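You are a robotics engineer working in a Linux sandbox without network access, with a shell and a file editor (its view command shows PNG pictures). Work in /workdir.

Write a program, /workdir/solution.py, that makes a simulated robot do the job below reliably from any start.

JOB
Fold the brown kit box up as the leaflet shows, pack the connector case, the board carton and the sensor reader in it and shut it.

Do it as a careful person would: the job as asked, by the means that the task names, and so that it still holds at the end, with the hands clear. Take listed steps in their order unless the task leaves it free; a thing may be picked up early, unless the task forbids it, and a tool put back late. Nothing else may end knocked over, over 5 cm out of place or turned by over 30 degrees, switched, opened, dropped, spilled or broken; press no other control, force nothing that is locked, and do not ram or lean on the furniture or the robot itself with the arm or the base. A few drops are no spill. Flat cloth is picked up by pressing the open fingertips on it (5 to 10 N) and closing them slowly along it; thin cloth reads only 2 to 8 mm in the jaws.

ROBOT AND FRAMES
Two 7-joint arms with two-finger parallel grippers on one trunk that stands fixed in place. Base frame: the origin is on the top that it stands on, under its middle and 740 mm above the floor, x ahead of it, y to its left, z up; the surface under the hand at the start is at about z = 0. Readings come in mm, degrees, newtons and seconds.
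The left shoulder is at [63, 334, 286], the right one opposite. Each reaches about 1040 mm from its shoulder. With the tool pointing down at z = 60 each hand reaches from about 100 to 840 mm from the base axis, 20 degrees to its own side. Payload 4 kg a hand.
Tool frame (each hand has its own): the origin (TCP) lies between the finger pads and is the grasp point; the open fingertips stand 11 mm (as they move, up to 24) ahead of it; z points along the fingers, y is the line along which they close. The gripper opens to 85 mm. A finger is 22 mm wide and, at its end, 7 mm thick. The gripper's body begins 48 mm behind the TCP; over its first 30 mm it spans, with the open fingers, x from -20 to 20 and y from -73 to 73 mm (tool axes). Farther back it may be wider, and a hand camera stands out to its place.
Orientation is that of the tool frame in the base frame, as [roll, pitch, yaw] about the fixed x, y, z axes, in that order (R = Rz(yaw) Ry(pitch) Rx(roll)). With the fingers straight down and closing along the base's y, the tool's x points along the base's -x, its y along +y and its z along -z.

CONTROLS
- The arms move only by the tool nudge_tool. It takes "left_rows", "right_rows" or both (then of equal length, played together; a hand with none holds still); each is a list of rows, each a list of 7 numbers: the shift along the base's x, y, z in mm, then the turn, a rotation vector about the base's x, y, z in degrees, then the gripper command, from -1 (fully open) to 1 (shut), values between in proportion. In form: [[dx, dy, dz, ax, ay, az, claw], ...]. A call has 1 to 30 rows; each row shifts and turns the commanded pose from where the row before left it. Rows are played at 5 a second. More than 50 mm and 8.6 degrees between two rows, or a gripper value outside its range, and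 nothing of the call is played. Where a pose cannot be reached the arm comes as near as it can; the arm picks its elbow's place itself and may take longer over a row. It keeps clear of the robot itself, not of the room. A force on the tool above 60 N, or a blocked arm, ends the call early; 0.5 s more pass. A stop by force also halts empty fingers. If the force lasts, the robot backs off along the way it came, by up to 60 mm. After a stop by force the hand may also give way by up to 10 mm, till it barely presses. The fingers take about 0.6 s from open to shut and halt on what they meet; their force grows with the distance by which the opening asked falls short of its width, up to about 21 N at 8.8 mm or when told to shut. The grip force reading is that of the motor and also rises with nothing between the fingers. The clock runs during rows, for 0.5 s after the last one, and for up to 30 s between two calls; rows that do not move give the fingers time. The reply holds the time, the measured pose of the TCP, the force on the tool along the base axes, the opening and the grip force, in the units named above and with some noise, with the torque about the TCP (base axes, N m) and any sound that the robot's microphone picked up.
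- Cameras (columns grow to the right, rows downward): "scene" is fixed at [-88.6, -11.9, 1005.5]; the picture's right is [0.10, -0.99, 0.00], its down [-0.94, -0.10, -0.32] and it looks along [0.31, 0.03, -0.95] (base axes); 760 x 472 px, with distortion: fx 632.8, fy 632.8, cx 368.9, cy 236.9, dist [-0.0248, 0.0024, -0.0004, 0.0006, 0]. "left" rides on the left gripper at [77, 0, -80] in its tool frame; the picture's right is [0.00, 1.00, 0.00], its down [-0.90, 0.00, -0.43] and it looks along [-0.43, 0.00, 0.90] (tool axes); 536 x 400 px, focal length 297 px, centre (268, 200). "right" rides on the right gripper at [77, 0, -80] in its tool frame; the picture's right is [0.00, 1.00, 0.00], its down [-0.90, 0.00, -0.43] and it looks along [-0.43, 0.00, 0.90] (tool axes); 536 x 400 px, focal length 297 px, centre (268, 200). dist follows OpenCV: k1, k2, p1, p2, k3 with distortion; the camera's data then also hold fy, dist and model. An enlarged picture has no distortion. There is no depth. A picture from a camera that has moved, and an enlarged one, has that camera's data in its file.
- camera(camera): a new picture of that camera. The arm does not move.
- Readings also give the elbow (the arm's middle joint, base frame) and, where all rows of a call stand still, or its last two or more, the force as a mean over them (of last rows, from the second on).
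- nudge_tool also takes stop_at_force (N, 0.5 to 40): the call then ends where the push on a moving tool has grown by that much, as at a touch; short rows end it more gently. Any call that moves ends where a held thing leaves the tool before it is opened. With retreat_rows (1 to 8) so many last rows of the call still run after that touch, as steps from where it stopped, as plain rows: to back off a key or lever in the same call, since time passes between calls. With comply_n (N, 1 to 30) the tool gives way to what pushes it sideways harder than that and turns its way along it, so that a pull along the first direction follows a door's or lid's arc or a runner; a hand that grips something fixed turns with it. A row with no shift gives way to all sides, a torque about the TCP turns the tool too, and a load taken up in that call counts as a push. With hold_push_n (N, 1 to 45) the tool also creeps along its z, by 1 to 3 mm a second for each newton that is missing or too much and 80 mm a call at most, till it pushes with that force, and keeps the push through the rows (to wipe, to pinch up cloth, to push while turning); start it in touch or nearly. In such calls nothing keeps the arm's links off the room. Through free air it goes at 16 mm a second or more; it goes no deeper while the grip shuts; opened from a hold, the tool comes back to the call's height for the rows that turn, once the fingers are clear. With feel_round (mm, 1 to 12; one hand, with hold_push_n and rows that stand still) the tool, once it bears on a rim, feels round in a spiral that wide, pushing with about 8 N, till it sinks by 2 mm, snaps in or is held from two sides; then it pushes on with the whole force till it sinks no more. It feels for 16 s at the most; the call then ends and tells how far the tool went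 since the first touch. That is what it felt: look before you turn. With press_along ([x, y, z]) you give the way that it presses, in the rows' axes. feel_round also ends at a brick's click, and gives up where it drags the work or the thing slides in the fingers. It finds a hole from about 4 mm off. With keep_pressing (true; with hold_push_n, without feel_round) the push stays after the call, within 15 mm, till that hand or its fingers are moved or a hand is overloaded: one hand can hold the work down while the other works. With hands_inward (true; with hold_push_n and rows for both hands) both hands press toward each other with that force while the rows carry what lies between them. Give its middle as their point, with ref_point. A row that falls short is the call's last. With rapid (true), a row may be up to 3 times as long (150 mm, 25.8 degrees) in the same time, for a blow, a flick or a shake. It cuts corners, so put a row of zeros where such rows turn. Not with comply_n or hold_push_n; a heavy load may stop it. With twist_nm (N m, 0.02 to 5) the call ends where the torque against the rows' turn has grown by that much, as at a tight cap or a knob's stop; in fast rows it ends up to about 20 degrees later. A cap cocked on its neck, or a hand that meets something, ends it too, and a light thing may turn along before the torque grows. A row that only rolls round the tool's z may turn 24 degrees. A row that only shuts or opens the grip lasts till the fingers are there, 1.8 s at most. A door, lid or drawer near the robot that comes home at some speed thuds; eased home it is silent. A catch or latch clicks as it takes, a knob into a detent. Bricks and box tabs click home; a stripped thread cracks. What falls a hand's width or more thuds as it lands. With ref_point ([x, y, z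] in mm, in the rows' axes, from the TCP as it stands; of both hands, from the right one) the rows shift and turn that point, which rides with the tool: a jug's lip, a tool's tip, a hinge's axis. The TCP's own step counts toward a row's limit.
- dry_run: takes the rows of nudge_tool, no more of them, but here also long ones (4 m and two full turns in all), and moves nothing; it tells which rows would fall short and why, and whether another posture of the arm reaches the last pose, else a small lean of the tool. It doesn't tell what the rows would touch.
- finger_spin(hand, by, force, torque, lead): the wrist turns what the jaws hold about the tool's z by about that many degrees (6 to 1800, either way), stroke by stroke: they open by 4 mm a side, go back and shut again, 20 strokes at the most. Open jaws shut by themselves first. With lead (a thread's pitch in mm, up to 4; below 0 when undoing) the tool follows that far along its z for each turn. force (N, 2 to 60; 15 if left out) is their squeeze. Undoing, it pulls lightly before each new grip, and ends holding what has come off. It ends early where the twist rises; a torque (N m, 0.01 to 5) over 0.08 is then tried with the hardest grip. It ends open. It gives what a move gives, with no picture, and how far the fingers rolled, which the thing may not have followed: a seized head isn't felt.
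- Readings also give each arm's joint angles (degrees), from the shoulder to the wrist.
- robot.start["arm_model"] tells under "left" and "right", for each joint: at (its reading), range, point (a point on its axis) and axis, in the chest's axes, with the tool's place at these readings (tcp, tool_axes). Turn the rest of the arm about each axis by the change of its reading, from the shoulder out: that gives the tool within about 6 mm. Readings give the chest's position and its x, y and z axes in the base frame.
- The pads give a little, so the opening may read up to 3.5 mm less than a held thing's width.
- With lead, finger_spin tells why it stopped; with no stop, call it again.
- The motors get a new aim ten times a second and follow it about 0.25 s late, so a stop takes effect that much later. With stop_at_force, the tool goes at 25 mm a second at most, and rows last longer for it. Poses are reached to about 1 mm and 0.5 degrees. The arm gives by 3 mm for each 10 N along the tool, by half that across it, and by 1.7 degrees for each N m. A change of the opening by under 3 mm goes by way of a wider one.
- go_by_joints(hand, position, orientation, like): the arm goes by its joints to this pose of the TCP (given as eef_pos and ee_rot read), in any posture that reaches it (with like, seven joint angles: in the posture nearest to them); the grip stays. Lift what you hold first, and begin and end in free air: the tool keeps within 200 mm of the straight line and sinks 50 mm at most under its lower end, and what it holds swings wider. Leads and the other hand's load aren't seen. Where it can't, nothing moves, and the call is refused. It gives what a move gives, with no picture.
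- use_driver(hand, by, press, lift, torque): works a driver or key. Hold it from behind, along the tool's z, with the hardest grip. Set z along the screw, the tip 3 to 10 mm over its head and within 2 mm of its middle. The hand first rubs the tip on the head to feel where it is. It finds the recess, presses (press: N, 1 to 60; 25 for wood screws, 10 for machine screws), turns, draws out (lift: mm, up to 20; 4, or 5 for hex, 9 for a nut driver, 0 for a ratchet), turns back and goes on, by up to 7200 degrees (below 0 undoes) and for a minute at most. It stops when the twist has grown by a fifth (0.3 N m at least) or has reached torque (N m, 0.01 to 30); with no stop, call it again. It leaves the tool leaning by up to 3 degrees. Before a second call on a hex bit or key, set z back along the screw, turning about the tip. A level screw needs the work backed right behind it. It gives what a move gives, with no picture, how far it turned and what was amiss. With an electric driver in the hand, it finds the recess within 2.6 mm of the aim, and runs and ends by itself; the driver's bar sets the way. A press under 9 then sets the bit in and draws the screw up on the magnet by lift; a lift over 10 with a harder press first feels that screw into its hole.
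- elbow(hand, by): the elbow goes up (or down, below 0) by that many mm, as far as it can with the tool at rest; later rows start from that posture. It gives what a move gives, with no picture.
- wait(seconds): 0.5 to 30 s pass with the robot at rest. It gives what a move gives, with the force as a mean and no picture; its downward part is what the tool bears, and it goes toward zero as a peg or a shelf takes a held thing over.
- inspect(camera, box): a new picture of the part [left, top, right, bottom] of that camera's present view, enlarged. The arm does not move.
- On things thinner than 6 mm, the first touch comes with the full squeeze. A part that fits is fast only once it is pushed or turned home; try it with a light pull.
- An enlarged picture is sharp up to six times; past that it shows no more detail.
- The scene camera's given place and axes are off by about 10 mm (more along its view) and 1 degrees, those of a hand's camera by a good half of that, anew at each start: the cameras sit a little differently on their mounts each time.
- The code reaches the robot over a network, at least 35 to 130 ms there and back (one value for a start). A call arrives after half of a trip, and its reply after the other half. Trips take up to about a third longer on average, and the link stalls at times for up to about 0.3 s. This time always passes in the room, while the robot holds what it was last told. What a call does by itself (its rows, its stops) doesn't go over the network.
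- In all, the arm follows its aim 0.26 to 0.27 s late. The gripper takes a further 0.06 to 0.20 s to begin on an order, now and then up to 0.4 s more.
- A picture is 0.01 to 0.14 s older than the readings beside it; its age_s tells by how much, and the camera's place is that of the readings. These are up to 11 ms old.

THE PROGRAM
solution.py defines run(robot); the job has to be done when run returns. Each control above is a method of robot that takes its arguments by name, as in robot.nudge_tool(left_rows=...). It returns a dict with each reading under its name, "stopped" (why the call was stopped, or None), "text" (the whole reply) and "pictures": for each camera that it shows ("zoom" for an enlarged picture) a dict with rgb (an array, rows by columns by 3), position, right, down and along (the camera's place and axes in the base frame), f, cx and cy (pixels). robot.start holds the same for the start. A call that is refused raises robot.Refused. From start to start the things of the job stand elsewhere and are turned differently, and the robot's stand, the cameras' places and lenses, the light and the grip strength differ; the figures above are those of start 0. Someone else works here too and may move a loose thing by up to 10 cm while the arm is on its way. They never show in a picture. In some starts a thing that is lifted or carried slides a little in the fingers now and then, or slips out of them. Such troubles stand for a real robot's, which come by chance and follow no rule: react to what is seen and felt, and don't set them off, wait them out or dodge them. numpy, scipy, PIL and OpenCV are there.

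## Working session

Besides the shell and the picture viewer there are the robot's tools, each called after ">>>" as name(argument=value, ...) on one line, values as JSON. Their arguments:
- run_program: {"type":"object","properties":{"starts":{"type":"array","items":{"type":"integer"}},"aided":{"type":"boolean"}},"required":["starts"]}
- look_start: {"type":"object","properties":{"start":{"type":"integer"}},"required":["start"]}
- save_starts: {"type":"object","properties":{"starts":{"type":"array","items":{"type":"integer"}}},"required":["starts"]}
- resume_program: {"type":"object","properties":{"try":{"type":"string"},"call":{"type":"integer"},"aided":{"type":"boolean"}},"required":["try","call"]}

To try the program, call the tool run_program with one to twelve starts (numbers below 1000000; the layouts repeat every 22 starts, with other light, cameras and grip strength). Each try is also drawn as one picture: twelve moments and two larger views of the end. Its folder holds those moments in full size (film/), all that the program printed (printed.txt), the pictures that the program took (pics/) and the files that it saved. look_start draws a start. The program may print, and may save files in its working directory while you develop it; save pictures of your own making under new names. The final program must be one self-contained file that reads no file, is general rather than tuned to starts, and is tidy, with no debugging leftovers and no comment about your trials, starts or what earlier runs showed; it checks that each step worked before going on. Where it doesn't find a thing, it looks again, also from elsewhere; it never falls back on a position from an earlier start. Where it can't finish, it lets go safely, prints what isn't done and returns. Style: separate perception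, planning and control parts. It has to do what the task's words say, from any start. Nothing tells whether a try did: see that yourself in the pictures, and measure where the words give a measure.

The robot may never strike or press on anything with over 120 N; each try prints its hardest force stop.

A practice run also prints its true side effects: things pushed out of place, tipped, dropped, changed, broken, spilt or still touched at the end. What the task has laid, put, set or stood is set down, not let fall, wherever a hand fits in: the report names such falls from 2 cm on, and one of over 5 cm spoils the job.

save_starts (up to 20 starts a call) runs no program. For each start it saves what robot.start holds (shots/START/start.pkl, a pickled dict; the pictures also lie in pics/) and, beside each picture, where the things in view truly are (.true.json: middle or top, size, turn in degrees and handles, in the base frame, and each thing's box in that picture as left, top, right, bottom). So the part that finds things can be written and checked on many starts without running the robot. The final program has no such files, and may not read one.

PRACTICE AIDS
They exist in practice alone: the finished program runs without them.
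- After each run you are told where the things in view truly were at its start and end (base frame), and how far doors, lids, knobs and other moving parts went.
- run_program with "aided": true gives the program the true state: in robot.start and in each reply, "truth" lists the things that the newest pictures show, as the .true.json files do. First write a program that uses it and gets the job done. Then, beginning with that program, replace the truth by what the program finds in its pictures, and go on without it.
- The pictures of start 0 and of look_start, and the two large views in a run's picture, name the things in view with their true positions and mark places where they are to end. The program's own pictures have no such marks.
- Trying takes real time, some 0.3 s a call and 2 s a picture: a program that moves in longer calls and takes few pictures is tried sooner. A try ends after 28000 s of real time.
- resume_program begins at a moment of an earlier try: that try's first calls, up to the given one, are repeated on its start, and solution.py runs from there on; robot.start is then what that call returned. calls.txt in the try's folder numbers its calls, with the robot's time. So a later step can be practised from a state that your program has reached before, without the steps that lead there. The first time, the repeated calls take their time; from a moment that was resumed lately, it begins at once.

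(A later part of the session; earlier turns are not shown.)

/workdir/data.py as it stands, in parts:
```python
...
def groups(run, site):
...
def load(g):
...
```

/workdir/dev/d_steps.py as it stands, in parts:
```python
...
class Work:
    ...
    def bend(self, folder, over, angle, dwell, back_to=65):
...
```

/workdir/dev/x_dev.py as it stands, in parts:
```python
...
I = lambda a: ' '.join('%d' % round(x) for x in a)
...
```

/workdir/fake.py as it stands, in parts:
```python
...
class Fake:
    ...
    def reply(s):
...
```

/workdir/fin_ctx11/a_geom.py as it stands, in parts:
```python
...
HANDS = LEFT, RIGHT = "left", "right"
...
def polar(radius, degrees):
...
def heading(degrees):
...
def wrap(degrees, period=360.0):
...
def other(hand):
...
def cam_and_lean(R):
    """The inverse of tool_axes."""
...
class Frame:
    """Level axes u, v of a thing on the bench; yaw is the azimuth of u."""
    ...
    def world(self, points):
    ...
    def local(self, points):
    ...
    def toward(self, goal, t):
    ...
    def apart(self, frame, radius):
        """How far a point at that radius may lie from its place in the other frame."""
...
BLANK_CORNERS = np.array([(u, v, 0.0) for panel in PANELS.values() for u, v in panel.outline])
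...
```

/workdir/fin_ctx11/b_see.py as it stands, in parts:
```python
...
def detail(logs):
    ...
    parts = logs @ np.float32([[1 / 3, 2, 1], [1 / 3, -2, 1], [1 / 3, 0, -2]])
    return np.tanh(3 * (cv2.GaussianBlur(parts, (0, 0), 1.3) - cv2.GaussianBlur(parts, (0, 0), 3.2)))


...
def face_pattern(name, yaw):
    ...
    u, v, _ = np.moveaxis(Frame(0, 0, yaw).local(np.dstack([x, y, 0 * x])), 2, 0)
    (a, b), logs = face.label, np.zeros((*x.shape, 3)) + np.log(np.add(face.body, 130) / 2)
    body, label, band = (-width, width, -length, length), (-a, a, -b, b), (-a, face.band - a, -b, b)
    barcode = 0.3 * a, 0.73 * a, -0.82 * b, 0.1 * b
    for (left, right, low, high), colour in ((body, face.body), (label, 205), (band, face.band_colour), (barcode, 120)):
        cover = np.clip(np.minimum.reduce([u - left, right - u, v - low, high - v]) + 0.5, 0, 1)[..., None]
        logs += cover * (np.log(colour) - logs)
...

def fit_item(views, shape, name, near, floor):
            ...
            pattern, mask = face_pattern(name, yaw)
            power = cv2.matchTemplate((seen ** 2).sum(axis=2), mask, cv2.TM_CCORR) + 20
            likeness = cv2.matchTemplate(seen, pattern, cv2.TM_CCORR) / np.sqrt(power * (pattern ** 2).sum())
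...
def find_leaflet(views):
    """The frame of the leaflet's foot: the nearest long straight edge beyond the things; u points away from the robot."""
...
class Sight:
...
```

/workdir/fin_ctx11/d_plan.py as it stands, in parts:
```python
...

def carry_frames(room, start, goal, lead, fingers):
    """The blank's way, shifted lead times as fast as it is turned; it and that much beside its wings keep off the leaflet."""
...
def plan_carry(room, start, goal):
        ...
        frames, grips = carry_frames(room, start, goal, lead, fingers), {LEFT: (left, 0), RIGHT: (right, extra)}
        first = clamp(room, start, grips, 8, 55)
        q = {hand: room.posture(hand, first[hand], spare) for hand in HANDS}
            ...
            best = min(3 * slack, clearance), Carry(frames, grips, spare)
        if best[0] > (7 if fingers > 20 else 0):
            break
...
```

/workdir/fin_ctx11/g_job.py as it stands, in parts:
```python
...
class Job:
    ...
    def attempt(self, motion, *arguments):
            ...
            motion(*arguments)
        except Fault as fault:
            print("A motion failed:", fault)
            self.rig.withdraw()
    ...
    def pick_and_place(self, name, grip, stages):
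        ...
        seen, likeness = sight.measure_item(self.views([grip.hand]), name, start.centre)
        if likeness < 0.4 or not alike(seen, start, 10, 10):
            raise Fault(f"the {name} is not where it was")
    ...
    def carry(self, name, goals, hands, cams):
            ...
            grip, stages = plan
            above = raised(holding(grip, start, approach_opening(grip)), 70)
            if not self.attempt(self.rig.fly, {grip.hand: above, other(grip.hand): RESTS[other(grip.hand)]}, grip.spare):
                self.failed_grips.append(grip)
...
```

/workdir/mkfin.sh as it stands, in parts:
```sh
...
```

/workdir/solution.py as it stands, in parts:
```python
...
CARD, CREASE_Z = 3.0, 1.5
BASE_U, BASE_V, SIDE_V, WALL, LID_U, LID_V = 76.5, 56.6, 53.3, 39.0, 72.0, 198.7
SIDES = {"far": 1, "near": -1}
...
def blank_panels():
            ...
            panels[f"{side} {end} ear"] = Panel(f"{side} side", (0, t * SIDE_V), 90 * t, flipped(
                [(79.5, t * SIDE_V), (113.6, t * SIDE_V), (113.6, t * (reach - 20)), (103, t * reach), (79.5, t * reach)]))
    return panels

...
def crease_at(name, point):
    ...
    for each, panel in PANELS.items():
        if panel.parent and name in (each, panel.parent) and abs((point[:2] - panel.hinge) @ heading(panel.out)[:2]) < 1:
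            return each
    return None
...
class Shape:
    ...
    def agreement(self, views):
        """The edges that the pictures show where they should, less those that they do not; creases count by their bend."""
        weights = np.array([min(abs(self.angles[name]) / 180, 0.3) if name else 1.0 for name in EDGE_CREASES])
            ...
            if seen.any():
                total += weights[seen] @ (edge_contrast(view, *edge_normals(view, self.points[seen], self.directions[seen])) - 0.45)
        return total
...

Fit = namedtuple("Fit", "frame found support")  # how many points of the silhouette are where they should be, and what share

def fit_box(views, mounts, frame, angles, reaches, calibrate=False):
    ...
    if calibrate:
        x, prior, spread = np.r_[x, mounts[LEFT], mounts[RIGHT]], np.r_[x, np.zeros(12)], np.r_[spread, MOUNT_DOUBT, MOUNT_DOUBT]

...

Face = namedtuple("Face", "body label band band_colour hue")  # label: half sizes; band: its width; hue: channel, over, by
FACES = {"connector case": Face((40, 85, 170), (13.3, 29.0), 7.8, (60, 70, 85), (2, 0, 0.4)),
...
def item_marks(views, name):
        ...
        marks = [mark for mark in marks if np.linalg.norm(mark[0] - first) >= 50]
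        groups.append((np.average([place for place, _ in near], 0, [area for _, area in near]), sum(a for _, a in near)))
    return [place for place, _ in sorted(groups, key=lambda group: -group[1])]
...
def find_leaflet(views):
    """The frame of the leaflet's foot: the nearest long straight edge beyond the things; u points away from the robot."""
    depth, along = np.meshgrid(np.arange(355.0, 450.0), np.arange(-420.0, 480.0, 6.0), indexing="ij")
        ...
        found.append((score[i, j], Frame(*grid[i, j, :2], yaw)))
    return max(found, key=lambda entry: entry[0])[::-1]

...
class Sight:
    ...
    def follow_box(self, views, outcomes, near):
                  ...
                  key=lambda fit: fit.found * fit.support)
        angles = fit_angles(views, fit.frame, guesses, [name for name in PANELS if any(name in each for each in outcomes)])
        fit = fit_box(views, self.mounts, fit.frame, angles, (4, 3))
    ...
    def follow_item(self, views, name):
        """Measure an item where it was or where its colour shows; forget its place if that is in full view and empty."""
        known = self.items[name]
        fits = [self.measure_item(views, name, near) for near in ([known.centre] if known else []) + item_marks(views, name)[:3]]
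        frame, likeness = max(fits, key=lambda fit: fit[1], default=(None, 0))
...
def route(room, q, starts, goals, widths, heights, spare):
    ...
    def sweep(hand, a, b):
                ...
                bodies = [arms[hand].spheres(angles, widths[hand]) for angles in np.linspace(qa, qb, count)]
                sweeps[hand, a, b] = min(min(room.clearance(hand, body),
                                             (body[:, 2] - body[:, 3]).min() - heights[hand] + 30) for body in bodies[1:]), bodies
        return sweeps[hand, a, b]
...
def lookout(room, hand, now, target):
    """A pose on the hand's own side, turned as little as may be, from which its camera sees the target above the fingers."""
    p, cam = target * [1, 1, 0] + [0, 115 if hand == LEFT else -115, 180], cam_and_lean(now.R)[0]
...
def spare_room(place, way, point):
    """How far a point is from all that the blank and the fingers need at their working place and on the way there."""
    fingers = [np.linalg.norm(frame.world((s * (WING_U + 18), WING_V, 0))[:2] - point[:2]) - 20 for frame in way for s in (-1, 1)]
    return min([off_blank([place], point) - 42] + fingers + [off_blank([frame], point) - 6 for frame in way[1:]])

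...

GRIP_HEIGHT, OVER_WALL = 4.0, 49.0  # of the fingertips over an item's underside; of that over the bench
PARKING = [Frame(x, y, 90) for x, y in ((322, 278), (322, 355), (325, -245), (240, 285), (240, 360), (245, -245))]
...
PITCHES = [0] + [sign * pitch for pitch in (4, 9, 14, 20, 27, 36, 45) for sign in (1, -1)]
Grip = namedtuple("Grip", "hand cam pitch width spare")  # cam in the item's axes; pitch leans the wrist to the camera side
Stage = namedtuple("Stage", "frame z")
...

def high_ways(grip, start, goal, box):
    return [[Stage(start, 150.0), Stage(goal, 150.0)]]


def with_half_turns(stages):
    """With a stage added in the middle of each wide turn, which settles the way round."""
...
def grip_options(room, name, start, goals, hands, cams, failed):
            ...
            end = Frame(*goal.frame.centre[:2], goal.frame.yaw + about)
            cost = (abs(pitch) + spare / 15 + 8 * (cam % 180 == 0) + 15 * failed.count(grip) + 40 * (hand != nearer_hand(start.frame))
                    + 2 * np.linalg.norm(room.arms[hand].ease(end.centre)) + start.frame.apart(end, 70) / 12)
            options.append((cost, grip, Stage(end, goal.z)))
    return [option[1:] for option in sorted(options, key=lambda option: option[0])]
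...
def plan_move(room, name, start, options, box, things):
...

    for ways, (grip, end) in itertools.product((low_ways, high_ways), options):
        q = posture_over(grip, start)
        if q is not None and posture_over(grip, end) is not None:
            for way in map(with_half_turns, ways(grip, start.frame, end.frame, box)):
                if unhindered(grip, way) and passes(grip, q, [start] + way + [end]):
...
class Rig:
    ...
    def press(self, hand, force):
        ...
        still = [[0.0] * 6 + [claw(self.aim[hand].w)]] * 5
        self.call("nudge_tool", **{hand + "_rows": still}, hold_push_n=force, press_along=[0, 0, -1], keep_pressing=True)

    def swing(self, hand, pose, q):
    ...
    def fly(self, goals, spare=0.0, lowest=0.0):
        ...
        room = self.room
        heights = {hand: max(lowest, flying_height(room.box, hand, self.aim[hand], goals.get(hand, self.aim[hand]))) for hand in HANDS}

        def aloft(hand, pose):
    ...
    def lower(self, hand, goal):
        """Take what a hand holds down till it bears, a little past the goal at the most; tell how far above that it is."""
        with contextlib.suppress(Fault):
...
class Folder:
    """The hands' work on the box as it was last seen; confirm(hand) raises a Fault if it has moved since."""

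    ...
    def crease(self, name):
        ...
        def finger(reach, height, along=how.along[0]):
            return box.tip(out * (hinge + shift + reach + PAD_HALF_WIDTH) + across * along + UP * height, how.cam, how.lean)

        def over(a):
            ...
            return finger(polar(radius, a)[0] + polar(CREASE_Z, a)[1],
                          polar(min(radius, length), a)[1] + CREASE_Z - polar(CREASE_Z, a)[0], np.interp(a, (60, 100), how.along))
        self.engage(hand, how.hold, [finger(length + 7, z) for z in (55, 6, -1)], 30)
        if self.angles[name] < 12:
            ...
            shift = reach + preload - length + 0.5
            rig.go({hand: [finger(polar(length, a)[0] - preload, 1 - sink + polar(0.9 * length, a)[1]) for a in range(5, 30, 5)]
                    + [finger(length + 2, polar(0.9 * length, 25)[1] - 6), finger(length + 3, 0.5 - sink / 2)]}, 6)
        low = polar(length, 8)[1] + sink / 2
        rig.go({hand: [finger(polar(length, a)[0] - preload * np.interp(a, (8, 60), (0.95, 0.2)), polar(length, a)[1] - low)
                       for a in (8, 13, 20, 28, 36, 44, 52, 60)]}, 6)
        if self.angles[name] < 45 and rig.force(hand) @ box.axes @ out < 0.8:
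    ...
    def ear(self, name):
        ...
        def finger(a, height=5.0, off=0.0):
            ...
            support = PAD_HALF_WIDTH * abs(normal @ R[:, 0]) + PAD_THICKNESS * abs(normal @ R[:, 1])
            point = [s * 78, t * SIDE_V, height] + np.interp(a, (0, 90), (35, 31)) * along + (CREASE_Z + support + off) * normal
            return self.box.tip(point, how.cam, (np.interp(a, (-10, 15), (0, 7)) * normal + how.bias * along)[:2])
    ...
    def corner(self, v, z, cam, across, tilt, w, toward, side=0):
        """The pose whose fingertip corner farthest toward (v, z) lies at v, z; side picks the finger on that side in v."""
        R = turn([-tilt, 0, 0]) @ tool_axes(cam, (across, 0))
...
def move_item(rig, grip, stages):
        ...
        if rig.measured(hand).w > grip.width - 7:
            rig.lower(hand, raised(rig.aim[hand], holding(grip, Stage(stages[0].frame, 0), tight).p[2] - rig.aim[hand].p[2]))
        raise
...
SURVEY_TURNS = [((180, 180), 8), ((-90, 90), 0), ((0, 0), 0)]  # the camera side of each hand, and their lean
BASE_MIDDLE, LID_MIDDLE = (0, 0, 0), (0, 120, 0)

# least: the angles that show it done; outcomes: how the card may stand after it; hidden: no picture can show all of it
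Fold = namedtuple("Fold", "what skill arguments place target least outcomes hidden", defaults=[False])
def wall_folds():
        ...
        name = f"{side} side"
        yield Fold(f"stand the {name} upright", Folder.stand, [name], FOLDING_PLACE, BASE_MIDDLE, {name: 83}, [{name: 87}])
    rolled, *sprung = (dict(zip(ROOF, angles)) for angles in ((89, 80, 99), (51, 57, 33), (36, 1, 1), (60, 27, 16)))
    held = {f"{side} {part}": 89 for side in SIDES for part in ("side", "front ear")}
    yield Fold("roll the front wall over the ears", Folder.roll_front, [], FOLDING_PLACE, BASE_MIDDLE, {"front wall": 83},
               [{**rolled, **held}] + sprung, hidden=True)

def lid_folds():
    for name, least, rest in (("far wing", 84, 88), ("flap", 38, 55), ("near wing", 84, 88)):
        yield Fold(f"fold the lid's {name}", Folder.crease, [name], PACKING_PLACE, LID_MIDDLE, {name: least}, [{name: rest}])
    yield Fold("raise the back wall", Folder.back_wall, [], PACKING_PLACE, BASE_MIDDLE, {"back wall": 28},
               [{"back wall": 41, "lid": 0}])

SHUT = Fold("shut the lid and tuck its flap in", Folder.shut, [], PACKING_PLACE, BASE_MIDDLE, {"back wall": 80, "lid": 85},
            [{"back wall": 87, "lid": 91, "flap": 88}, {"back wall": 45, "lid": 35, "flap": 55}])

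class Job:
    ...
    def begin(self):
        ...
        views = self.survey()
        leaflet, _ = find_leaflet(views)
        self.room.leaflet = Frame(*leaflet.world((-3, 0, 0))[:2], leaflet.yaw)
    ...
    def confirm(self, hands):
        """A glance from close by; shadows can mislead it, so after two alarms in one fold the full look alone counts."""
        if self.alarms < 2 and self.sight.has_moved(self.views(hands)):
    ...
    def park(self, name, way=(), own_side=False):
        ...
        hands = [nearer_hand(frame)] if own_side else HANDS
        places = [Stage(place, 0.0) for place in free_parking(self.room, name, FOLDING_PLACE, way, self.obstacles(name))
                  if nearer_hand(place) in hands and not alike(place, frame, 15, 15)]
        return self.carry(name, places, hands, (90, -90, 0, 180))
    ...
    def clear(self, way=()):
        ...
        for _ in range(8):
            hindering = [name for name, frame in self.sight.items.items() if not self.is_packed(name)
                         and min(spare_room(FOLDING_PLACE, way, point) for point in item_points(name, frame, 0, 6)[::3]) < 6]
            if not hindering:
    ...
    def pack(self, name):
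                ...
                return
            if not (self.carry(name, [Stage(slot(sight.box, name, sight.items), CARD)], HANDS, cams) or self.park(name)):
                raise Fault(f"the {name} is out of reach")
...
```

```bash
cd /workdir; python3 - <<'E'
p='fin/b_see.py'; s=open(p).read()
s=s.replace('''    return np.tanh(3 * (cv2.GaussianBlur(parts, (0, 0), 1.3) - cv2.GaussianBlur(parts, (0, 0), 3.2)))''',
'''    return np.tanh(3 * (cv2.GaussianBlur(parts, (0, 0), 1.3) - cv2.GaussianBlur(parts, (0, 0), 3.2))) * np.float32([1.7, 1, 1])''')
s=s.replace("np.log(np.add(face.body, 130) / 2)","np.log(np.add(face.body, 70) / 2)")
s=s.replace('''    barcode = 0.3 * a, 0.73 * a, -0.82 * b, 0.1 * b
    for (left, right, low, high), colour in ((body, face.body), (label, 205), (band, face.band_colour), (barcode, 120)):
''','''    barcode, text = (0.3 * a, 0.73 * a, -0.82 * b, 0.1 * b), (-0.15 * a, 0.1 * a, -0.85 * b, 0.8 * b)
    for (left, right, low, high), colour in zip((body, label, band, barcode, text), (face.body, 205, face.band_colour, 75, 170)):
''')
s=s.replace("cv2.TM_CCORR) + 20","cv2.TM_CCORR) + 50")
open(p,'w').write(s)
E
cat > t_leaf.py <<'E'
from data import *
import sys
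for run in sys.argv[1:]:
    fs=sorted(glob.glob(f'runs/{run}/shot*.pkl')); V=[view(f) for f in fs[:6]]; s2=pickle.load(open(fs[6],'rb'))
    sg=Sight(); sg.mounts,sg.colours=s2['mounts'],s2['colours']; sg.adjusted(V)
    t=V[-1].s['truth']['box leaflet']; T=Frame(*(np.array(t['centre'])-96.5*heading(t['yaw']+90))[:2],t['yaw']+90)
    f,sc=find_leaflet(V); e=T.local(f.world([(0,-150,0),(0,0,0),(0,150,0)]))
    print(run[4:],'u err',e[:,0],'v',round(e[1,1]),'sc %.2f'%sc,end='; ')
E
export OMP_NUM_THREADS=1; R=($(cd runs; ls -d 058_* 073_*)); python3 t_leaf.py ${R[@]:0:10} >/tmp/a.txt & python3 t_leaf.py ${R[@]:10}; wait; cat /tmp/a.txt
```

```text
start11 u err [3.4 3.4 3.4] v 2 sc 0.79; start12 u err [2.4 2.4 2.4] v 6 sc 0.95; start13 u err [3.5 3.5 3.5] v 6 sc 0.97; start14 u err [3. 3. 3.] v 2 sc 0.88; start15 u err [1.6 1.6 1.6] v 1 sc 0.95; start18 u err [3.5 3.5 3.5] v 3 sc 0.86; start19 u err [0.1 2.7 5.3] v 5 sc 0.98; start20 u err [3.3 3.3 3.3] v 3 sc 0.98; start21 u err [2.5 2.5 2.5] v 4 sc 0.98; start8 u err [4.3 4.3 4.3] v 4 sc 0.90; start16 u err [2.5 2.5 2.5] v 3 sc 0.88; start17 u err [-1.2  1.4  4. ] v -4 sc 0.82; start2 u err [0.4 3.  5.6] v 11 sc 0.96; start3 u err [3.5 3.5 3.5] v 0 sc 0.97; start4 u err [2.4 2.4 2.4] v 5 sc 0.99; start5 u err [3.8 3.8 3.8] v -1 sc 0.81; start7 u err [4. 4. 4.] v 7 sc 0.88; start9 u err [4.6 4.6 4.6] v 7 sc 0.83; start1 u err [3.5 3.5 3.5] v 5 sc 0.97; start10 u err [4.5 4.5 4.5] v 7 sc 0.91; 
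```

```bash
cd /workdir; cat mkexp.sh exr.sh; head -c 900 exp/roll6.py; cat > exp/slide1.py <<'E'
def run(robot):
    job = Job(robot); rig, room = job.rig, job.room
    t = D.truth['box leaflet']; L0 = np.array(t['centre']); room.leaflet = Frame(*(L0 - 96.5 * heading(t['yaw'] + 90))[:2], t['yaw'] + 90)
    room.bench_end = 510.0 if L0[1] > 150 else 410.0
    box = tframe('brown kit box'); carry = plan_carry(room, box, FOLDING_PLACE)
    print(carry.grips, [cam_and_lean(rig.measured(h).R)[0] - box.yaw for h in HANDS])
    grips = {h: (180 * round(wrap(cam_and_lean(rig.measured(h).R)[0] - box.yaw) / 180) % 360, carry.grips[h][1]) for h in HANDS}
    rig.go(clamp(room, box, grips, -4.5, 0), 3, 1)
    for f in carry.frames:
        rig.go(clamp(room, f, grips, -4.5, 0.5), 15)
        b = tframe('brown kit box'); S = spheres_at(rig.measured(RIGHT)); c = room.off_leaflet(S[:, :3]) - S[:, 3]
        print('@ yaw %.0f' % f.yaw, 'err', I(f.local(b.centre)[:2]), '%.0f' % wrap(b.yaw - f.yaw), 'blank %.0f' % -room.leaflet.local(b.world(BLANK_CORNERS))[:, 0].max(),
              'hand %.0f s%d' % (c.min(), c.argmin()), 'leaf', I(np.array(D.truth['box leaflet']['centre']) - L0))
E
./mkexp.sh slide1
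```

```text
#!/bin/bash
cd /workdir; ./mkfin.sh x_dev.py y_aided.py ../exp/head.py ../exp/$1.py
#!/bin/bash
# exr.sh [n]: the last n experiments
for d in $(ls -d runs/* | tail -${1:-1}); do echo "== $d"; python3 - $d <<'E'
import sys,re
st={}
for l in open(sys.argv[1]+'/log.txt'):
    st.update(re.findall(r'\b(FW|WT|IW|fs|ns|ffe|nfe)=(-?\d+)',l))
    m=re.search(r' r F(\S+ \S+ \S+) w(\d+) z(\S+)',l)
    if m: print('\nF',m.group(1),'w'+m.group(2),'z'+m.group(3),'|',st['FW'],st['WT'],st['IW'],'=%d'%(int(st['FW'])+int(st['WT'])+int(st['IW'])-180),'s',st['fs'],st['ns'],'e',st['ffe'],st['nfe'],'CLICK' if 'click' in l else '','STOP' if 'stopped' in l else '', ''.join(re.findall(r'box=\(.*?\)',l)),end='')
    elif 'Error' in l or 'Fault' in l or 'tip' in l or 'failed' in l: print(' ',l.strip()[:150],end='')
print()
E
done
import json
def experiment(job):
    rig = job.rig; b = job.sight.box
    V = json.load(open('/workdir/exp/var.json')); V.update(V.get('by', {}).get('%d' % rig.reply['time'], {})); print('time', rig.reply['time'])
    dv, dz = V.get('dv', 0), V.get('dz', 0)
    job.sight.box = Frame(*b.world((0, dv, 0))[:2], b.yaw); job.sight.box.centre[2] = dz
    f = job.folder(); A = f.astride
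    rig.aim[RIGHT] = rig.aim[RIGHT]._replace(w=42.0); rig.trim(RIGHT); rig.aim[LEFT] = rig.aim[LEFT]._replace(w=0.0)
    def wall(a):
        reach, height = polar(82, a)
        return A(-BASE_V - reach - np.interp(a, (20, 90), (4, 8)), height - 14)
    def roof(a):
        reach, height = polar(33, a)
        return A(-BASE_V + reach - polar(8, a)[1], 42.5 + height)
    def rest(self):
        rig.go({RIGHT: [wall(a) for a in range(20, 91, 10)]}, 10)
        rig.go({RIGHT: [roof(a) for a in range(75, -1, -15)]
```

>>> resume_program(try="073_start1", call=61, aided=true)

```text
start 1: the program ran to its end; ended at 244 s after 17 calls; force stops 0; side effects: kit box right dust is still touched; kit box left dust is still touched; picture: runs/074_start1/film.png
truly, at the start (base frame, mm): brown kit box middle [78.0, 160.0, 2.0], turned -125.0 degrees; connector case middle [178.0, 377.0, 9.0], turned 160.0 degrees; brown kit box inside top [79.0, 159.0, 3.0], turned -125.0 degrees; board carton middle [300.0, 427.0, 9.0], turned -144.0 degrees; sensor reader middle [112.0, -118.0, 9.0], turned -5.0 degrees; box leaflet middle [488.0, 164.0, 133.0], turned -92.0 degrees; brown kit box lid flap middle [253.0, 36.0, 2.0], turned to 0.0 degrees (shut 90.0, open 0.0); brown kit box left lid wing middle [250.0, 144.0, 2.0], turned to 0.0 degrees (shut 90.0, open 0.0); brown kit box lid middle [198.0, 75.0, 2.0], turned to -0.0 degrees (shut 90.0, open 0.0); brown kit box right lid wing middle [151.0, 3.0, 2.0], turned to 0.0 degrees (shut 90.0, open 0.0); brown kit box left back ear middle [195.0, 194.0, 2.0], turned to 0.0 degrees (shut 90.0, open 0.0); brown kit box back wall middle [140.0, 116.0, 2.0], turned to -0.0 degrees (shut 90.0, open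 0.0); hub hood middle [245.0, 825.0, 40.0], turned -90.0 degrees; brown kit box right back ear middle [85.0, 38.0, 2.0], turned to 0.0 degrees (shut 90.0, open 0.0); brown kit box left side middle [133.0, 238.0, 2.0], turned to 0.0 degrees (shut 90.0, open 0.0); brown kit box right side middle [23.0, 81.0, 2.0], turned to 0.0 degrees (shut 90.0, open 0.0)
truly, at the end (base frame, mm): brown kit box middle [233.0, -31.0, 2.0], turned 0.0 degrees; connector case middle [322.0, 278.0, 9.0], turned 90.0 degrees; board carton middle [317.0, 355.0, 9.0], turned -90.0 degrees; sensor reader middle [325.0, -245.0, 9.0], turned 90.0 degrees; brown kit box right lid wing middle [320.0, 118.0, 2.0], turned to 0.1 degrees (shut 90.0, open 0.0); brown kit box right back ear middle [329.0, 44.0, 2.0], turned to 0.0 degrees (shut 90.0, open 0.0); brown kit box lid middle [234.0, 117.0, 2.0], turned to 0.4 degrees (shut 90.0, open 0.0); brown kit box lid flap middle [234.0, 183.0, 3.0], turned to 0.1 degrees (shut 90.0, open 0.0); brown kit box back wall middle [233.0, 46.0, 2.0], turned to 0.0 degrees (shut 90.0, open 0.0); box leaflet middle [496.0, 170.0, 133.0], turned -91.0 degrees; brown kit box right side middle [329.0, -31.0, 2.0], turned to 0.2 degrees (shut 90.0, open 0.0); brown kit box left front ear middle [136.0, -107.0, 2.0], turned to 0.1 degrees (shut 90.0, open 0.0); brown kit box right front ear middle [328.0, -109.0, 2.0], turned to 0.1 degrees (shut 90.0, open 0.0); brown kit box front wall middle [232.0, -107.0, 2.0], turned to 0.1 degrees (shut 90.0, open 0.0); brown kit box wall top middle [232.0, -130.0, 2.0], turned to 0.0 degrees (shut 90.0, open 0.0); brown kit box inner wall middle [232.0, -152.0, 2.0], turned to 0.0 degrees (shut 90.0, open 0.0)
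truly, parts that move: brown kit box lid flap turns from 90 (shut) to 0 (open) degrees: 0 at the start, 0 to 0.1 on the way, 0.1 at the end; brown kit box left lid wing turns from 90 (shut) to 0 (open) degrees: 0 at the start, -0.1 to 0.7 on the way, 0.7 at the end; brown kit box lid turns from 90 (shut) to 0 (open) degrees: -0 at the start, -0.3 to 0.5 on the way, 0.4 at the end; brown kit box right lid wing turns from 90 (shut) to 0 (open) degrees: 0 at the start, -0.1 to 0.3 on the way, 0.1 at the end; brown kit box left back ear turns from 90 (shut) to 0 (open) degrees: 0 at the start, 0 to 0.1 on the way, 0.1 at the end; brown kit box back wall turns from 90 (shut) to 0 (open) degrees: -0 at the start, -0 to 0.2 on the way, 0 at the end; brown kit box right back ear turns from 90 (shut) to 0 (open) degrees: 0 at the start, 0 to 0 on the way, 0 at the end; brown kit box left side turns from 90 (shut) to 0 (open) degrees: 0 at the start, 0 to 0.5 on the way, 0.5 at the end
```

```bash
cd /workdir; grep "^@\|^{" runs/074_start1/log.txt | cut -c1-100
```

```text
{'left': (0, 0), 'right': (180, 12)} [-0.19895276390195704, 180.0]
@ yaw -117 err 0 -1 -1 blank 67 hand 144 s15 leaf 0 0 0
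@ yaw -109 err 0 -2 -1 blank 45 hand 109 s15 leaf 0 0 0
@ yaw -102 err 1 -1 -0 blank 27 hand 76 s15 leaf 0 0 0
@ yaw -94 err 1 0 -0 blank 14 hand 47 s15 leaf 0 0 0
@ yaw -86 err 0 -1 -0 blank 7 hand 31 s15 leaf 0 0 0
@ yaw -78 err 2 -1 0 blank 7 hand 24 s15 leaf 0 0 0
@ yaw -70 err 1 -1 0 blank 6 hand 18 s15 leaf 0 0 0
@ yaw -62 err 1 -1 0 blank 7 hand 12 s15 leaf 0 0 0
@ yaw -55 err 0 -1 -0 blank 6 hand 7 s14 leaf 2 2 0
@ yaw -47 err 1 0 -0 blank 5 hand -0 s14 leaf 8 6 0
@ yaw -39 err 0 0 0 blank 8 hand 1 s14 leaf 8 6 0
@ yaw -31 err 1 0 0 blank 11 hand 2 s11 leaf 8 6 0
@ yaw -23 err 0 0 -1 blank 14 hand 3 s11 leaf 8 6 0
@ yaw -16 err 0 0 -0 blank 17 hand 3 s11 leaf 8 6 0
@ yaw -8 err 1 -1 -0 blank 30 hand 12 s11 leaf 8 6 0
@ yaw 0 err 1 -1 0 blank 34 hand 30 s11 leaf 8 6 0
```

```bash
cd /workdir; cat > t_carry.py <<'E'
from off import *
import sys,itertools
def frames_(room,start,goal,lead,fingers,swerve):
    frames,outline=[],np.vstack([BLANK_CORNERS,[(s*(WING_U+fingers),WING_V,0) for s in (-1,1)]])
    for t in np.linspace(0,1,17)[1:]:
        frame=Frame(*(start.toward(goal,min(1.0,lead*t)).centre+[0,swerve*np.sin(np.pi*t),0])[:2],start.toward(goal,t).yaw)
        over=room.leaflet.local(frame.world(outline))[:,0].max()+6
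        frames.append(Frame(*(frame.centre-max(over,0)*room.leaflet.axes[:,0])[:2],frame.yaw))
    return frames
for n in map(int,sys.argv[1:]):
    T=things(n); t=T['box leaflet']; room=Room(st); room.leaflet=Frame(*(np.array(t['centre'])-96.5*heading(t['yaw']+90))[:2],t['yaw']+90); room.bench_end=510. if n in(1,4,7,16,18) else 410.
    start=Frame(*T['brown kit box']['centre'][:2],T['brown kit box']['yaw']); res=[]
    for fingers,left,extra,lead,spare,right,sw in itertools.product((32,24,18),(0,180),(0,12),(1.0,1.7),(0,60),(0,180),(0,-40)):
        frames,grips=frames_(room,start,FOLDING_PLACE,lead,fingers,sw),{LEFT:(left,0),RIGHT:(right,extra)}
        first=clamp(room,start,grips,8,55); q={h:room.posture(h,first[h],spare) for h in HANDS}
        if any(a is None for a in q.values()): continue
        way=[clamp(room,start,grips,8,0)]+[clamp(room,f,grips,0,0) for f in frames]
        sl,cl,_=room.forecast(subdivide(first,{h:[p[h] for p in way] for h in HANDS},39.),q,dict.fromkeys(HANDS,0.),-1.5)
        if min(sl,cl)>-1.5:
            S=np.array([spheres_at(p[RIGHT]) for p in way]); c=room.off_leaflet(S[:,:,:3].reshape(-1,3)).reshape(len(way),-1)-S[:,:,3]; c[:,[8,14]]-=9
            res.append((round(min(3*sl,cl),1),round(c.min()),fingers,left,extra,lead,spare,right,sw))
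    for sw in (0,-40): print(n,sw,sorted([r for r in res if r[-1]==sw],key=lambda r:-min(r[0]+3,r[1]))[:2])
E
export OMP_NUM_THREADS=1; python3 t_carry.py 1 4 20 >/tmp/a.txt & python3 t_carry.py 21 18 16; wait; cat /tmp/a.txt | sed 's/np.float64//g'
```

```text
21 0 [(-0.9, 4, 24, 0, 0, 1.7, 0, 180, 0), (-0.9, 4, 24, 0, 0, 1.7, 60, 180, 0)]
21 -40 [(4.7, 6, 32, 0, 0, 1.0, 0, 180, -40), (4.7, 6, 32, 0, 0, 1.0, 60, 180, -40)]
18 0 [(3.0, 7, 32, 0, 0, 1.7, 60, 180, 0), (3.0, 4, 32, 0, 0, 1.7, 60, 0, 0)]
18 -40 [(np.float64(3.9), -5, 32, 0, 12, 1.7, 60, 180, -40), (np.float64(0.4), -9, 24, 0, 12, 1.7, 60, 180, -40)]
16 0 [(1.5, 7, 32, 0, 0, 1.7, 0, 180, 0), (1.5, 7, 32, 0, 0, 1.7, 60, 180, 0)]
16 -40 [(np.float64(1.1), 7, 32, 0, 0, 1.7, 0, 180, -40), (np.float64(1.1), 7, 32, 0, 0, 1.7, 60, 180, -40)]
1 0 [(-2.3, -4, 32, 0, 12, 1.7, 0, 180, 0), (-2.3, -4, 32, 0, 12, 1.7, 60, 180, 0)]
1 -40 [((4.9), -4, 32, 0, 12, 1.7, 60, 180, -40), ((0.2), -9, 24, 0, 12, 1.7, 60, 180, -40)]
4 0 [(-3.3, -6, 32, 0, 12, 1.7, 0, 180, 0), (-3.3, -6, 32, 0, 12, 1.7, 60, 180, 0)]
4 -40 [((0.6), -6, 32, 0, 12, 1.7, 0, 180, -40), ((3.0), -6, 32, 0, 12, 1.7, 60, 180, -40)]
20 0 [(-0.1, 3, 24, 0, 0, 1.7, 0, 180, 0), (-0.1, 3, 24, 0, 0, 1.7, 60, 180, 0)]
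20 -40 [(6.0, 7, 32, 0, 0, 1.0, 0, 180, -40), (6.0, 7, 32, 0, 0, 1.0, 60, 180, -40)]
```

```bash
cd /workdir; python3 - <<'E'
p='fin/d_plan.py'; s=open(p).read()
a=s.index('def carry_frames('); b=s.index('        first = clamp(room, start, grips, 8, 55)')
s=s[:a]+'''def carry_frames(room, start, goal, lead, swerve, fingers):
    """The blank's way, shifted lead times as fast as it is turned; it and that much beside its wings keep off the leaflet."""
    frames, outline = [], np.vstack([BLANK_CORNERS, [(s * (WING_U + fingers), WING_V, 0) for s in (-1, 1)]])
    for t in np.linspace(0, 1, 17)[1:]:
        x, y, _ = start.toward(goal, min(1.0, lead * t)).centre
        frame = Frame(x, y + polar(swerve, 180 * t)[1], start.toward(goal, t).yaw)
        over = room.leaflet.local(frame.world(outline))[:, 0].max() + 6
        frames.append(Frame(*(frame.centre - max(over, 0) * room.leaflet.axes[:, 0])[:2], frame.yaw))
    return frames


@functools.lru_cache(maxsize=4)
def plan_carry(room, start, goal):
    """How to slide the blank between both hands."""
    best = -3.0, None
    choices = (32, 24, 18, 10), (0, 180), (0, 12), (0, -40), (1.0, 1.3, 1.7), (0, 60), (0, 180)
    for fingers, left, extra, swerve, lead, spare, right in itertools.product(*choices):
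        frames, grips = carry_frames(room, start, goal, lead, swerve, fingers), {LEFT: (left, 0), RIGHT: (right, extra)}
'''+s[b:]
s=s.replace("if best[0] > (7 if fingers > 20 else 0):","if best[0] > (7 if fingers > 30 else 0):")
open(p,'w').write(s)
p='fin/g_job.py'; s=open(p).read()
s=s.replace("if likeness < 0.4 or not alike(seen, start, 10, 10):","if likeness < 0.48 or not alike(seen, start, 10, 10):")
open(p,'w').write(s)
E
cat > t_carry.py <<'E'
from off import *
import sys
for n in map(int,sys.argv[1:]):
    T=things(n); t=T['box leaflet']; room=Room(st); room.leaflet=Frame(*(np.array(t['centre'])-96.5*heading(t['yaw']+90))[:2],t['yaw']+90); room.bench_end=510. if n in(1,4,7,16,18) else 410.
    start=Frame(*T['brown kit box']['centre'][:2],T['brown kit box']['yaw']); t0=time.time(); k=plan_carry(room,start,FOLDING_PLACE); t0=time.time()-t0
    first=clamp(room,start,k.grips,8,55); q={h:room.posture(h,first[h],k.spare) for h in HANDS}
    way=[clamp(room,start,k.grips,8,0)]+[clamp(room,f,k.grips,0,0) for f in k.frames]
    sl,cl,_=room.forecast(subdivide(first,{h:[p[h] for p in way] for h in HANDS},39.),q,dict.fromkeys(HANDS,0.))
    S=np.array([spheres_at(p[RIGHT]) for p in way]); c=room.off_leaflet(S[:,:,:3].reshape(-1,3)).reshape(len(way),-1)-S[:,:,3]; c[:,[8,14]]-=9
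    print('%d: sl%.1f cl%.0f leaf%.0f e%d end%.0f park%d %.0fs'%(n,sl,cl,c.min(),k.grips[RIGHT][1],k.frames[-1].apart(FOLDING_PLACE,100),len(free_parking(room,'sensor reader',FOLDING_PLACE,[start]+k.frames,np.array([[999,999,0,1.]]))),t0),end='; ')
E
export OMP_NUM_THREADS=1; python3 t_carry.py $(seq 0 2 21) >/tmp/a.txt & python3 t_carry.py $(seq 1 2 21); wait; cat /tmp/a.txt
```

```text
1: sl3.0 cl5 leaf-4 e12 end0 park6 10s; 3: sl6.5 cl16 leaf16 e0 end0 park5 2s; 5: sl2.4 cl10 leaf7 e0 end0 park6 0s; 7: sl3.8 cl15 leaf39 e0 end0 park6 0s; 9: sl2.8 cl9 leaf6 e0 end0 park6 2s; 11: sl3.4 cl9 leaf7 e0 end0 park6 3s; 13: sl3.4 cl9 leaf6 e0 end0 park6 2s; 15: sl5.9 cl10 leaf7 e0 end0 park5 2s; 17: sl4.2 cl9 leaf7 e0 end0 park6 3s; 19: sl3.8 cl10 leaf7 e0 end0 park5 2s; 21: sl3.1 cl9 leaf6 e0 end0 park6 3s; 0: sl5.1 cl27 leaf27 e0 end0 park6 2s; 2: sl3.2 cl10 leaf8 e0 end0 park6 3s; 4: sl3.2 cl3 leaf-6 e12 end0 park6 10s; 6: sl2.5 cl10 leaf8 e0 end0 park6 2s; 8: sl2.6 cl9 leaf6 e0 end0 park6 2s; 10: sl3.4 cl8 leaf8 e0 end0 park6 2s; 12: sl3.4 cl11 leaf10 e0 end0 park6 2s; 14: sl3.5 cl9 leaf6 e0 end0 park6 2s; 16: sl5.0 cl4 leaf-5 e12 end0 park5 11s; 18: sl3.6 cl6 leaf7 e0 end0 park5 10s; 20: sl3.4 cl10 leaf7 e0 end0 park6 2s; 
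```

```bash
cd /workdir
./mkfin.sh; python3 - <<'E'
import ast,re,collections
src=open('solution.py').read(); t=ast.parse(src); L=src.split('\n')
print(len(L),'lines; >120:',sum(len(l)>120 for l in L),'>130:',sum(len(l)>130 for l in L),'max',max(map(len,L)))
words=collections.Counter(re.findall(r'[A-Za-z_]\w*',src))
defs=set()
for n in ast.walk(t):
    if isinstance(n,(ast.FunctionDef,ast.ClassDef)): defs.add(n.name)
    if isinstance(n,ast.Name) and isinstance(n.ctx,ast.Store): defs.add(n.id)
    if isinstance(n,ast.Attribute) and isinstance(n.ctx,ast.Store): defs.add(n.attr)
    if isinstance(n,ast.alias): defs.add(n.asname or n.name)
print('used once:',[d for d in defs if words[d]<2])
for f in ast.walk(t):
    if isinstance(f,ast.FunctionDef):
        loads={n.id for n in ast.walk(f) if isinstance(n,ast.Name) and isinstance(n.ctx,ast.Load)}
        un=[a.arg for a in f.args.args if a.arg not in loads and a.arg!='self']+[n.id for n in ast.walk(f) if isinstance(n,ast.Name) and isinstance(n.ctx,ast.Store) and n.id not in loads and n.id!='_']
        if un: print(f.name,un)
print([i for i in range(len(L)-3) if L[i]==L[i+1]==L[i+2]==''])
for i,l in enumerate(L):
    if len(l)>120: print(i+1,len(l),end='; ')
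E
```

```text
1856 lines; >120: 39 >130: 3 max 135
used once: ['WALL']
high_ways ['grip', 'box']
[881]
157 123; 297 121; 338 123; 344 132; 404 124; 412 129; 459 122; 483 121; 496 127; 508 129; 542 122; 607 123; 622 121; 624 129; 853 130; 890 125; 922 126; 963 130; 982 123; 1054 134; 1144 124; 1193 121; 1210 135; 1240 123; 1333 124; 1338 130; 1353 128; 1356 124; 1378 128; 1538 123; 1614 125; 1642 123; 1645 122; 1651 125; 1656 123; 1725 121; 1765 121; 1796 125; 1809 121; 
```

```bash
cd /workdir; cp solution.py /tmp/before.py; python3 - <<'E'
import glob,re
R={
'a_geom':[("BASE_U, BASE_V, SIDE_V, WALL, LID_U, LID_V = 76.5, 56.6, 53.3, 39.0, 72.0, 198.7","BASE_U, BASE_V, SIDE_V, LID_U, LID_V = 76.5, 56.6, 53.3, 72.0, 198.7"),
("(113.6, t * (reach - 20)), (103, t * reach), (79.5, t * reach)]))","(113.6, t * (reach - 20)),\n                 (103, t * reach), (79.5, t * reach)]))")],
'b_see':[
("        if panel.parent and name in (each, panel.parent) and abs((point[:2] - panel.hinge) @ heading(panel.out)[:2]) < 1:\n            return each",
 "        if panel.parent and name in (each, panel.parent):\n            if abs((point[:2] - panel.hinge) @ heading(panel.out)[:2]) < 1:\n                return each"),
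('"""The edges that the pictures show where they should, less those that they do not; creases count by their bend."""','"""The edges that the pictures show, less those that they lack; creases count by their bend."""'),
("                total += weights[seen] @ (edge_contrast(view, *edge_normals(view, self.points[seen], self.directions[seen])) - 0.45)",
 "                pixels, normals = edge_normals(view, self.points[seen], self.directions[seen])\n                total += weights[seen] @ (edge_contrast(view, pixels, normals) - 0.45)"),
("# how many points of the silhouette are where they should be, and what share","# the number and the share of silhouette points that are in place"),
("        x, prior, spread = np.r_[x, mounts[LEFT], mounts[RIGHT]], np.r_[x, np.zeros(12)], np.r_[spread, MOUNT_DOUBT, MOUNT_DOUBT]",
 "        x, prior = np.r_[x, mounts[LEFT], mounts[RIGHT]], np.r_[x, np.zeros(12)]\n        spread = np.r_[spread, MOUNT_DOUBT, MOUNT_DOUBT]"),
('Face = namedtuple("Face", "body label band band_colour hue")  # label: half sizes; band: its width; hue: channel, over, by',
 '# label: its half sizes; band: its width; hue: which channel exceeds which, and by how much\nFace = namedtuple("Face", "body label band band_colour hue")'),
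("        groups.append((np.average([place for place, _ in near], 0, [area for _, area in near]), sum(a for _, a in near)))",
 "        places, areas = zip(*near)\n        groups.append((np.average(places, 0, areas), sum(areas)))"),
("    return np.tanh(3 * (cv2.GaussianBlur(parts, (0, 0), 1.3) - cv2.GaussianBlur(parts, (0, 0), 3.2))) * np.float32([1.7, 1, 1])",
 "    contrast = cv2.GaussianBlur(parts, (0, 0), 1.3) - cv2.GaussianBlur(parts, (0, 0), 3.2)\n    return np.tanh(3 * contrast) * np.float32([1.7, 1, 1])"),
("    for (left, right, low, high), colour in zip((body, label, band, barcode, text), (face.body, 205, face.band_colour, 75, 170)):",
 "    colours = face.body, 205, face.band_colour, 75, 170\n    for (left, right, low, high), colour in zip((body, label, band, barcode, text), colours):"),
('"""The frame of the leaflet\'s foot: the nearest long straight edge beyond the things; u points away from the robot."""','"""The frame of the leaflet\'s foot, a long straight edge beyond the things; u points away from the robot."""'),
("    return max(found, key=lambda entry: entry[0])[::-1]","    return max(found, key=lambda entry: entry[0])[1]"),
("        angles = fit_angles(views, fit.frame, guesses, [name for name in PANELS if any(name in each for each in outcomes)])",
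 "        worked = [name for name in PANELS if any(name in outcome for outcome in outcomes)]\n        angles = fit_angles(views, fit.frame, guesses, worked)"),
('"""Measure an item where it was or where its colour shows; forget its place if that is in full view and empty."""','"""Measure an item where it was or where its colour shows; forget a place that is in full view and empty."""'),
("        fits = [self.measure_item(views, name, near) for near in ([known.centre] if known else []) + item_marks(views, name)[:3]]",
 "        places = ([known.centre] if known else []) + item_marks(views, name)[:3]\n        fits = [self.measure_item(views, name, near) for near in places]")],
'c_arm':[
("                sweeps[hand, a, b] = min(min(room.clearance(hand, body),\n                                             (body[:, 2] - body[:, 3]).min() - heights[hand] + 30) for body in bodies[1:]), bodies",
 "                lowest = min((body[:, 2] - body[:, 3]).min() for body in bodies[1:])\n                clearance = min(room.clearance(hand, body) for body in bodies[1:])\n                sweeps[hand, a, b] = min(clearance, lowest - heights[hand] + 30), bodies")],
'd_plan':[
('"""A pose on the hand\'s own side, turned as little as may be, from which its camera sees the target above the fingers."""','"""A pose on the hand\'s own side, turned as little as may be, from which its camera sees the target."""'),
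('"""The blank\'s way, shifted lead times as fast as it is turned; it and that much beside its wings keep off the leaflet."""','"""The blank\'s way, shifted lead times as fast as it is turned, with room for the fingers before the leaflet."""'),
("        frames, grips = carry_frames(room, start, goal, lead, swerve, fingers), {LEFT: (left, 0), RIGHT: (right, extra)}","        frames = carry_frames(room, start, goal, lead, swerve, fingers)\n        grips = {LEFT: (left, 0), RIGHT: (right, extra)}"),
("    fingers = [np.linalg.norm(frame.world((s * (WING_U + 18), WING_V, 0))[:2] - point[:2]) - 20 for frame in way for s in (-1, 1)]","    fingers = [np.linalg.norm(frame.world((s * (WING_U + 18), WING_V, 0))[:2] - point[:2]) - 20\n               for frame in way for s in (-1, 1)]"),
("  # cam in the item's axes; pitch leans the wrist to the camera side","  # cam in the item's axes; pitch: lean to the camera side"),
("            cost = (abs(pitch) + spare / 15 + 8 * (cam % 180 == 0) + 15 * failed.count(grip) + 40 * (hand != nearer_hand(start.frame))\n                    + 2 * np.linalg.norm(room.arms[hand].ease(end.centre)) + start.frame.apart(end, 70) / 12)",
 "            cost = (abs(pitch) + spare / 15 + 8 * (cam % 180 == 0) + 15 * failed.count(grip)\n                    + 40 * (hand != nearer_hand(start.frame)) + 2 * np.linalg.norm(room.arms[hand].ease(end.centre))\n                    + start.frame.apart(end, 70) / 12)"),
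("def high_ways(grip, start, goal, box):\n    return [[Stage(start, 150.0), Stage(goal, 150.0)]]\n\n\n",""),
("    for ways, (grip, end) in itertools.product((low_ways, high_ways), options):","    for high, (grip, end) in itertools.product((False, True), options):"),
("            for way in map(with_half_turns, ways(grip, start.frame, end.frame, box)):","            over_all = [[start._replace(z=OVER_LID), end._replace(z=OVER_LID)]]\n            for way in map(with_half_turns, over_all if high else low_ways(grip, start.frame, end.frame, box)):"),
("GRIP_HEIGHT, OVER_WALL = 4.0, 49.0  # of the fingertips over an item's underside; of that over the bench","GRIP_HEIGHT = 4.0  # of the fingertips over an item's underside\nOVER_WALL, OVER_LID = 49.0, 150.0  # of that underside over the bench")],
'e_rig':[
('        self.sounds += [word for line in reply["text"].splitlines() if "heard" in line for word in re.findall(r"\\w+", line)]','        for line in reply["text"].splitlines():\n            if "heard" in line:\n                self.sounds += re.findall(r"\\w+", line)'),
('''        self.call("nudge_tool", **{hand + "_rows": still}, hold_push_n=force, press_along=[0, 0, -1], keep_pressing=True)''','''        self.call("nudge_tool", **{hand + "_rows": still},\n                  hold_push_n=force, press_along=[0, 0, -1], keep_pressing=True)'''),
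("        heights = {hand: max(lowest, flying_height(room.box, hand, self.aim[hand], goals.get(hand, self.aim[hand]))) for hand in HANDS}","        heights = {hand: max(lowest, flying_height(room.box, hand, self.aim[hand], goals.get(hand, self.aim[hand])))\n                   for hand in HANDS}"),
('"""Take what a hand holds down till it bears, a little past the goal at the most; tell how far above that it is."""','"""Lower what a hand holds till it bears, a little past the goal at most; tell how far above that it is."""')],
'f_skills':[
("            return box.tip(out * (hinge + shift + reach + PAD_HALF_WIDTH) + across * along + UP * height, how.cam, how.lean)","            point = out * (hinge + shift + reach + PAD_HALF_WIDTH) + across * along + UP * height\n            return box.tip(point, how.cam, how.lean)"),
("CREASE_Z - polar(CREASE_Z, a)[0], np.interp(a, (60, 100), how.along))","CREASE_Z - polar(CREASE_Z, a)[0],\n                          np.interp(a, (60, 100), how.along))"),
("            rig.go({hand: [finger(polar(length, a)[0] - preload, 1 - sink + polar(0.9 * length, a)[1]) for a in range(5, 30, 5)]\n                    + [finger(length + 2, polar(0.9 * length, 25)[1] - 6), finger(length + 3, 0.5 - sink / 2)]}, 6)",
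 "            lift = [finger(polar(length, a)[0] - preload, 1 - sink + polar(0.9 * length, a)[1])\n                    for a in range(5, 30, 5)]\n            back = [finger(length + 2, polar(0.9 * length, 25)[1] - 6), finger(length + 3, 0.5 - sink / 2)]\n            rig.go({hand: lift + back}, 6)"),
("np.interp(a, (8, 60), (0.95, 0.2)), polar(length, a)[1] - low)\n                       for a in","np.interp(a, (8, 60), (0.95, 0.2)),\n                              polar(length, a)[1] - low) for a in"),
("            point = [s * 78, t * SIDE_V, height] + np.interp(a, (0, 90), (35, 31)) * along + (CREASE_Z + support + off) * normal","            point = ([s * 78, t * SIDE_V, height] + np.interp(a, (0, 90), (35, 31)) * along\n                     + (CREASE_Z + support + off) * normal)"),
('"""The pose whose fingertip corner farthest toward (v, z) lies at v, z; side picks the finger on that side in v."""','"""The pose with the fingertip corner that leads in a direction at v, z; side picks a finger by its v."""'),
("confirm(hand) raises","confirm(hands) raises")],
'g_job':[
("            rig.lower(hand, raised(rig.aim[hand], holding(grip, Stage(stages[0].frame, 0), tight).p[2] - rig.aim[hand].p[2]))",None),
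('        yield Fold(f"stand the {name} upright", Folder.stand, [name], FOLDING_PLACE, BASE_MIDDLE, {name: 83}, [{name: 87}])','        yield Fold(f"stand the {name} upright", Folder.stand, [name], FOLDING_PLACE, BASE_MIDDLE, {name: 83},\n                   [{name: 87}])'),
('[], FOLDING_PLACE, BASE_MIDDLE, {"front wall": 83},\n               [{**rolled','[], FOLDING_PLACE, BASE_MIDDLE,\n               {"front wall": 83}, [{**rolled'),
('LID_MIDDLE, {name: least}, [{name: rest}])','LID_MIDDLE, {name: least},\n                   [{name: rest}])'),
('BASE_MIDDLE, {"back wall": 80, "lid": 85},\n            [{"back wall": 87, "lid": 91, "flap": 88}, {"back wall": 45','BASE_MIDDLE,\n            {"back wall": 80, "lid": 85},\n            [{"back wall": 87, "lid": 91, "flap": 88}, {"back wall": 45'),
("leaflet, _ = find_leaflet(views)","leaflet = find_leaflet(views)"),
('"""A glance from close by; shadows can mislead it, so after two alarms in one fold the full look alone counts."""','"""A glance from close by; shadows can mislead it, so it may stop a fold only twice."""'),
("        places = [Stage(place, 0.0) for place in free_parking(self.room, name, FOLDING_PLACE, way, self.obstacles(name))\n                  if nearer_hand(place) in hands and not alike(place, frame, 15, 15)]","        free = free_parking(self.room, name, FOLDING_PLACE, way, self.obstacles(name))\n        places = [Stage(place, 0.0) for place in free\n                  if nearer_hand(place) in hands and not alike(place, frame, 15, 15)]"),
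("            hindering = [name for name, frame in self.sight.items.items() if not self.is_packed(name)\n                         and min(spare_room(FOLDING_PLACE, way, point) for point in item_points(name, frame, 0, 6)[::3]) < 6]","            hindering = [name for name, frame in self.sight.items.items() if not self.is_packed(name)\n                         and any(spare_room(FOLDING_PLACE, way, p) < 6 for p in item_points(name, frame, 0, 6)[::3])]"),
("            if not (self.carry(name, [Stage(slot(sight.box, name, sight.items), CARD)], HANDS, cams) or self.park(name)):","            goal = Stage(slot(sight.box, name, sight.items), CARD)\n            if not (self.carry(name, [goal], HANDS, cams) or self.park(name)):")]}
R['f_skills'].append((R['g_job'][0][0],"            on_bench = holding(grip, stages[0]._replace(z=0.0), tight)\n            rig.lower(hand, raised(rig.aim[hand], on_bench.p[2] - rig.aim[hand].p[2]))")); R['g_job'].pop(0)
for f,rs in R.items():
    p=f'fin/{f}.py'; s=open(p).read()
    for a,b in rs:
        if s.count(a)!=1: print('MISS',f,a[:70],s.count(a))
        else: s=s.replace(a,b)
    if f=='c_arm': s=s.rstrip('\n')+'\n'
    open(p,'w').write(s)
E
./mkfin.sh; awk 'length>120{print NR": "length": "$0}' solution.py; grep -n -B1 -A4 "^RESTS" solution.py | head -3; python3 - <<'E'
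import re
s=open('/workdir/solution.py').read(); print([s[:m.start()].count('\n') for m in re.finditer(r'\n\n\n\n',s)])
E
```

```text
1789: 121:             if not self.attempt(self.rig.fly, {grip.hand: above, other(grip.hand): RESTS[other(grip.hand)]}, grip.spare):
894-
895:RESTS = {LEFT: Pose(np.array([290.0, 290.0, 210.0]), tool_axes(0), FULL_OPENING),
896-         RIGHT: Pose(np.array([235.0, -245.0, 185.0]), tool_axes(-45), FULL_OPENING)}
[]
```

```bash
cd /workdir; python3 - <<'E'
p='fin/g_job.py'; s=open(p).read()
s=s.replace('''            above = raised(holding(grip, start, approach_opening(grip)), 70)
            if not self.attempt(self.rig.fly, {grip.hand: above, other(grip.hand): RESTS[other(grip.hand)]}, grip.spare):''','''            above, idle = raised(holding(grip, start, approach_opening(grip)), 70), other(grip.hand)
            if not self.attempt(self.rig.fly, {grip.hand: above, idle: RESTS[idle]}, grip.spare):''')
s=s.replace("        except Fault as fault:\n            job.rig.withdraw()","        except (Fault, ValueError) as fault:\n            job.rig.withdraw()")
open(p,'w').write(s)
E
grep -n "find_leaflet" fin/y_*.py fin/x_dev.py fake.py; cat fin/y_aided.py | cut -c1-200 | grep -i leaf
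```

```text
fin/y_aided.py:9:    def find_leaflet(v): t = D.truth['box leaflet']; return Frame(*(np.array(t['centre']) - 93.5 * heading(t['yaw'] + 90))[:2], t['yaw'] + 90), 1
    def find_leaflet(v): t = D.truth['box leaflet']; return Frame(*(np.array(t['centre']) - 93.5 * heading(t['yaw'] + 90))[:2], t['yaw'] + 90), 1
```

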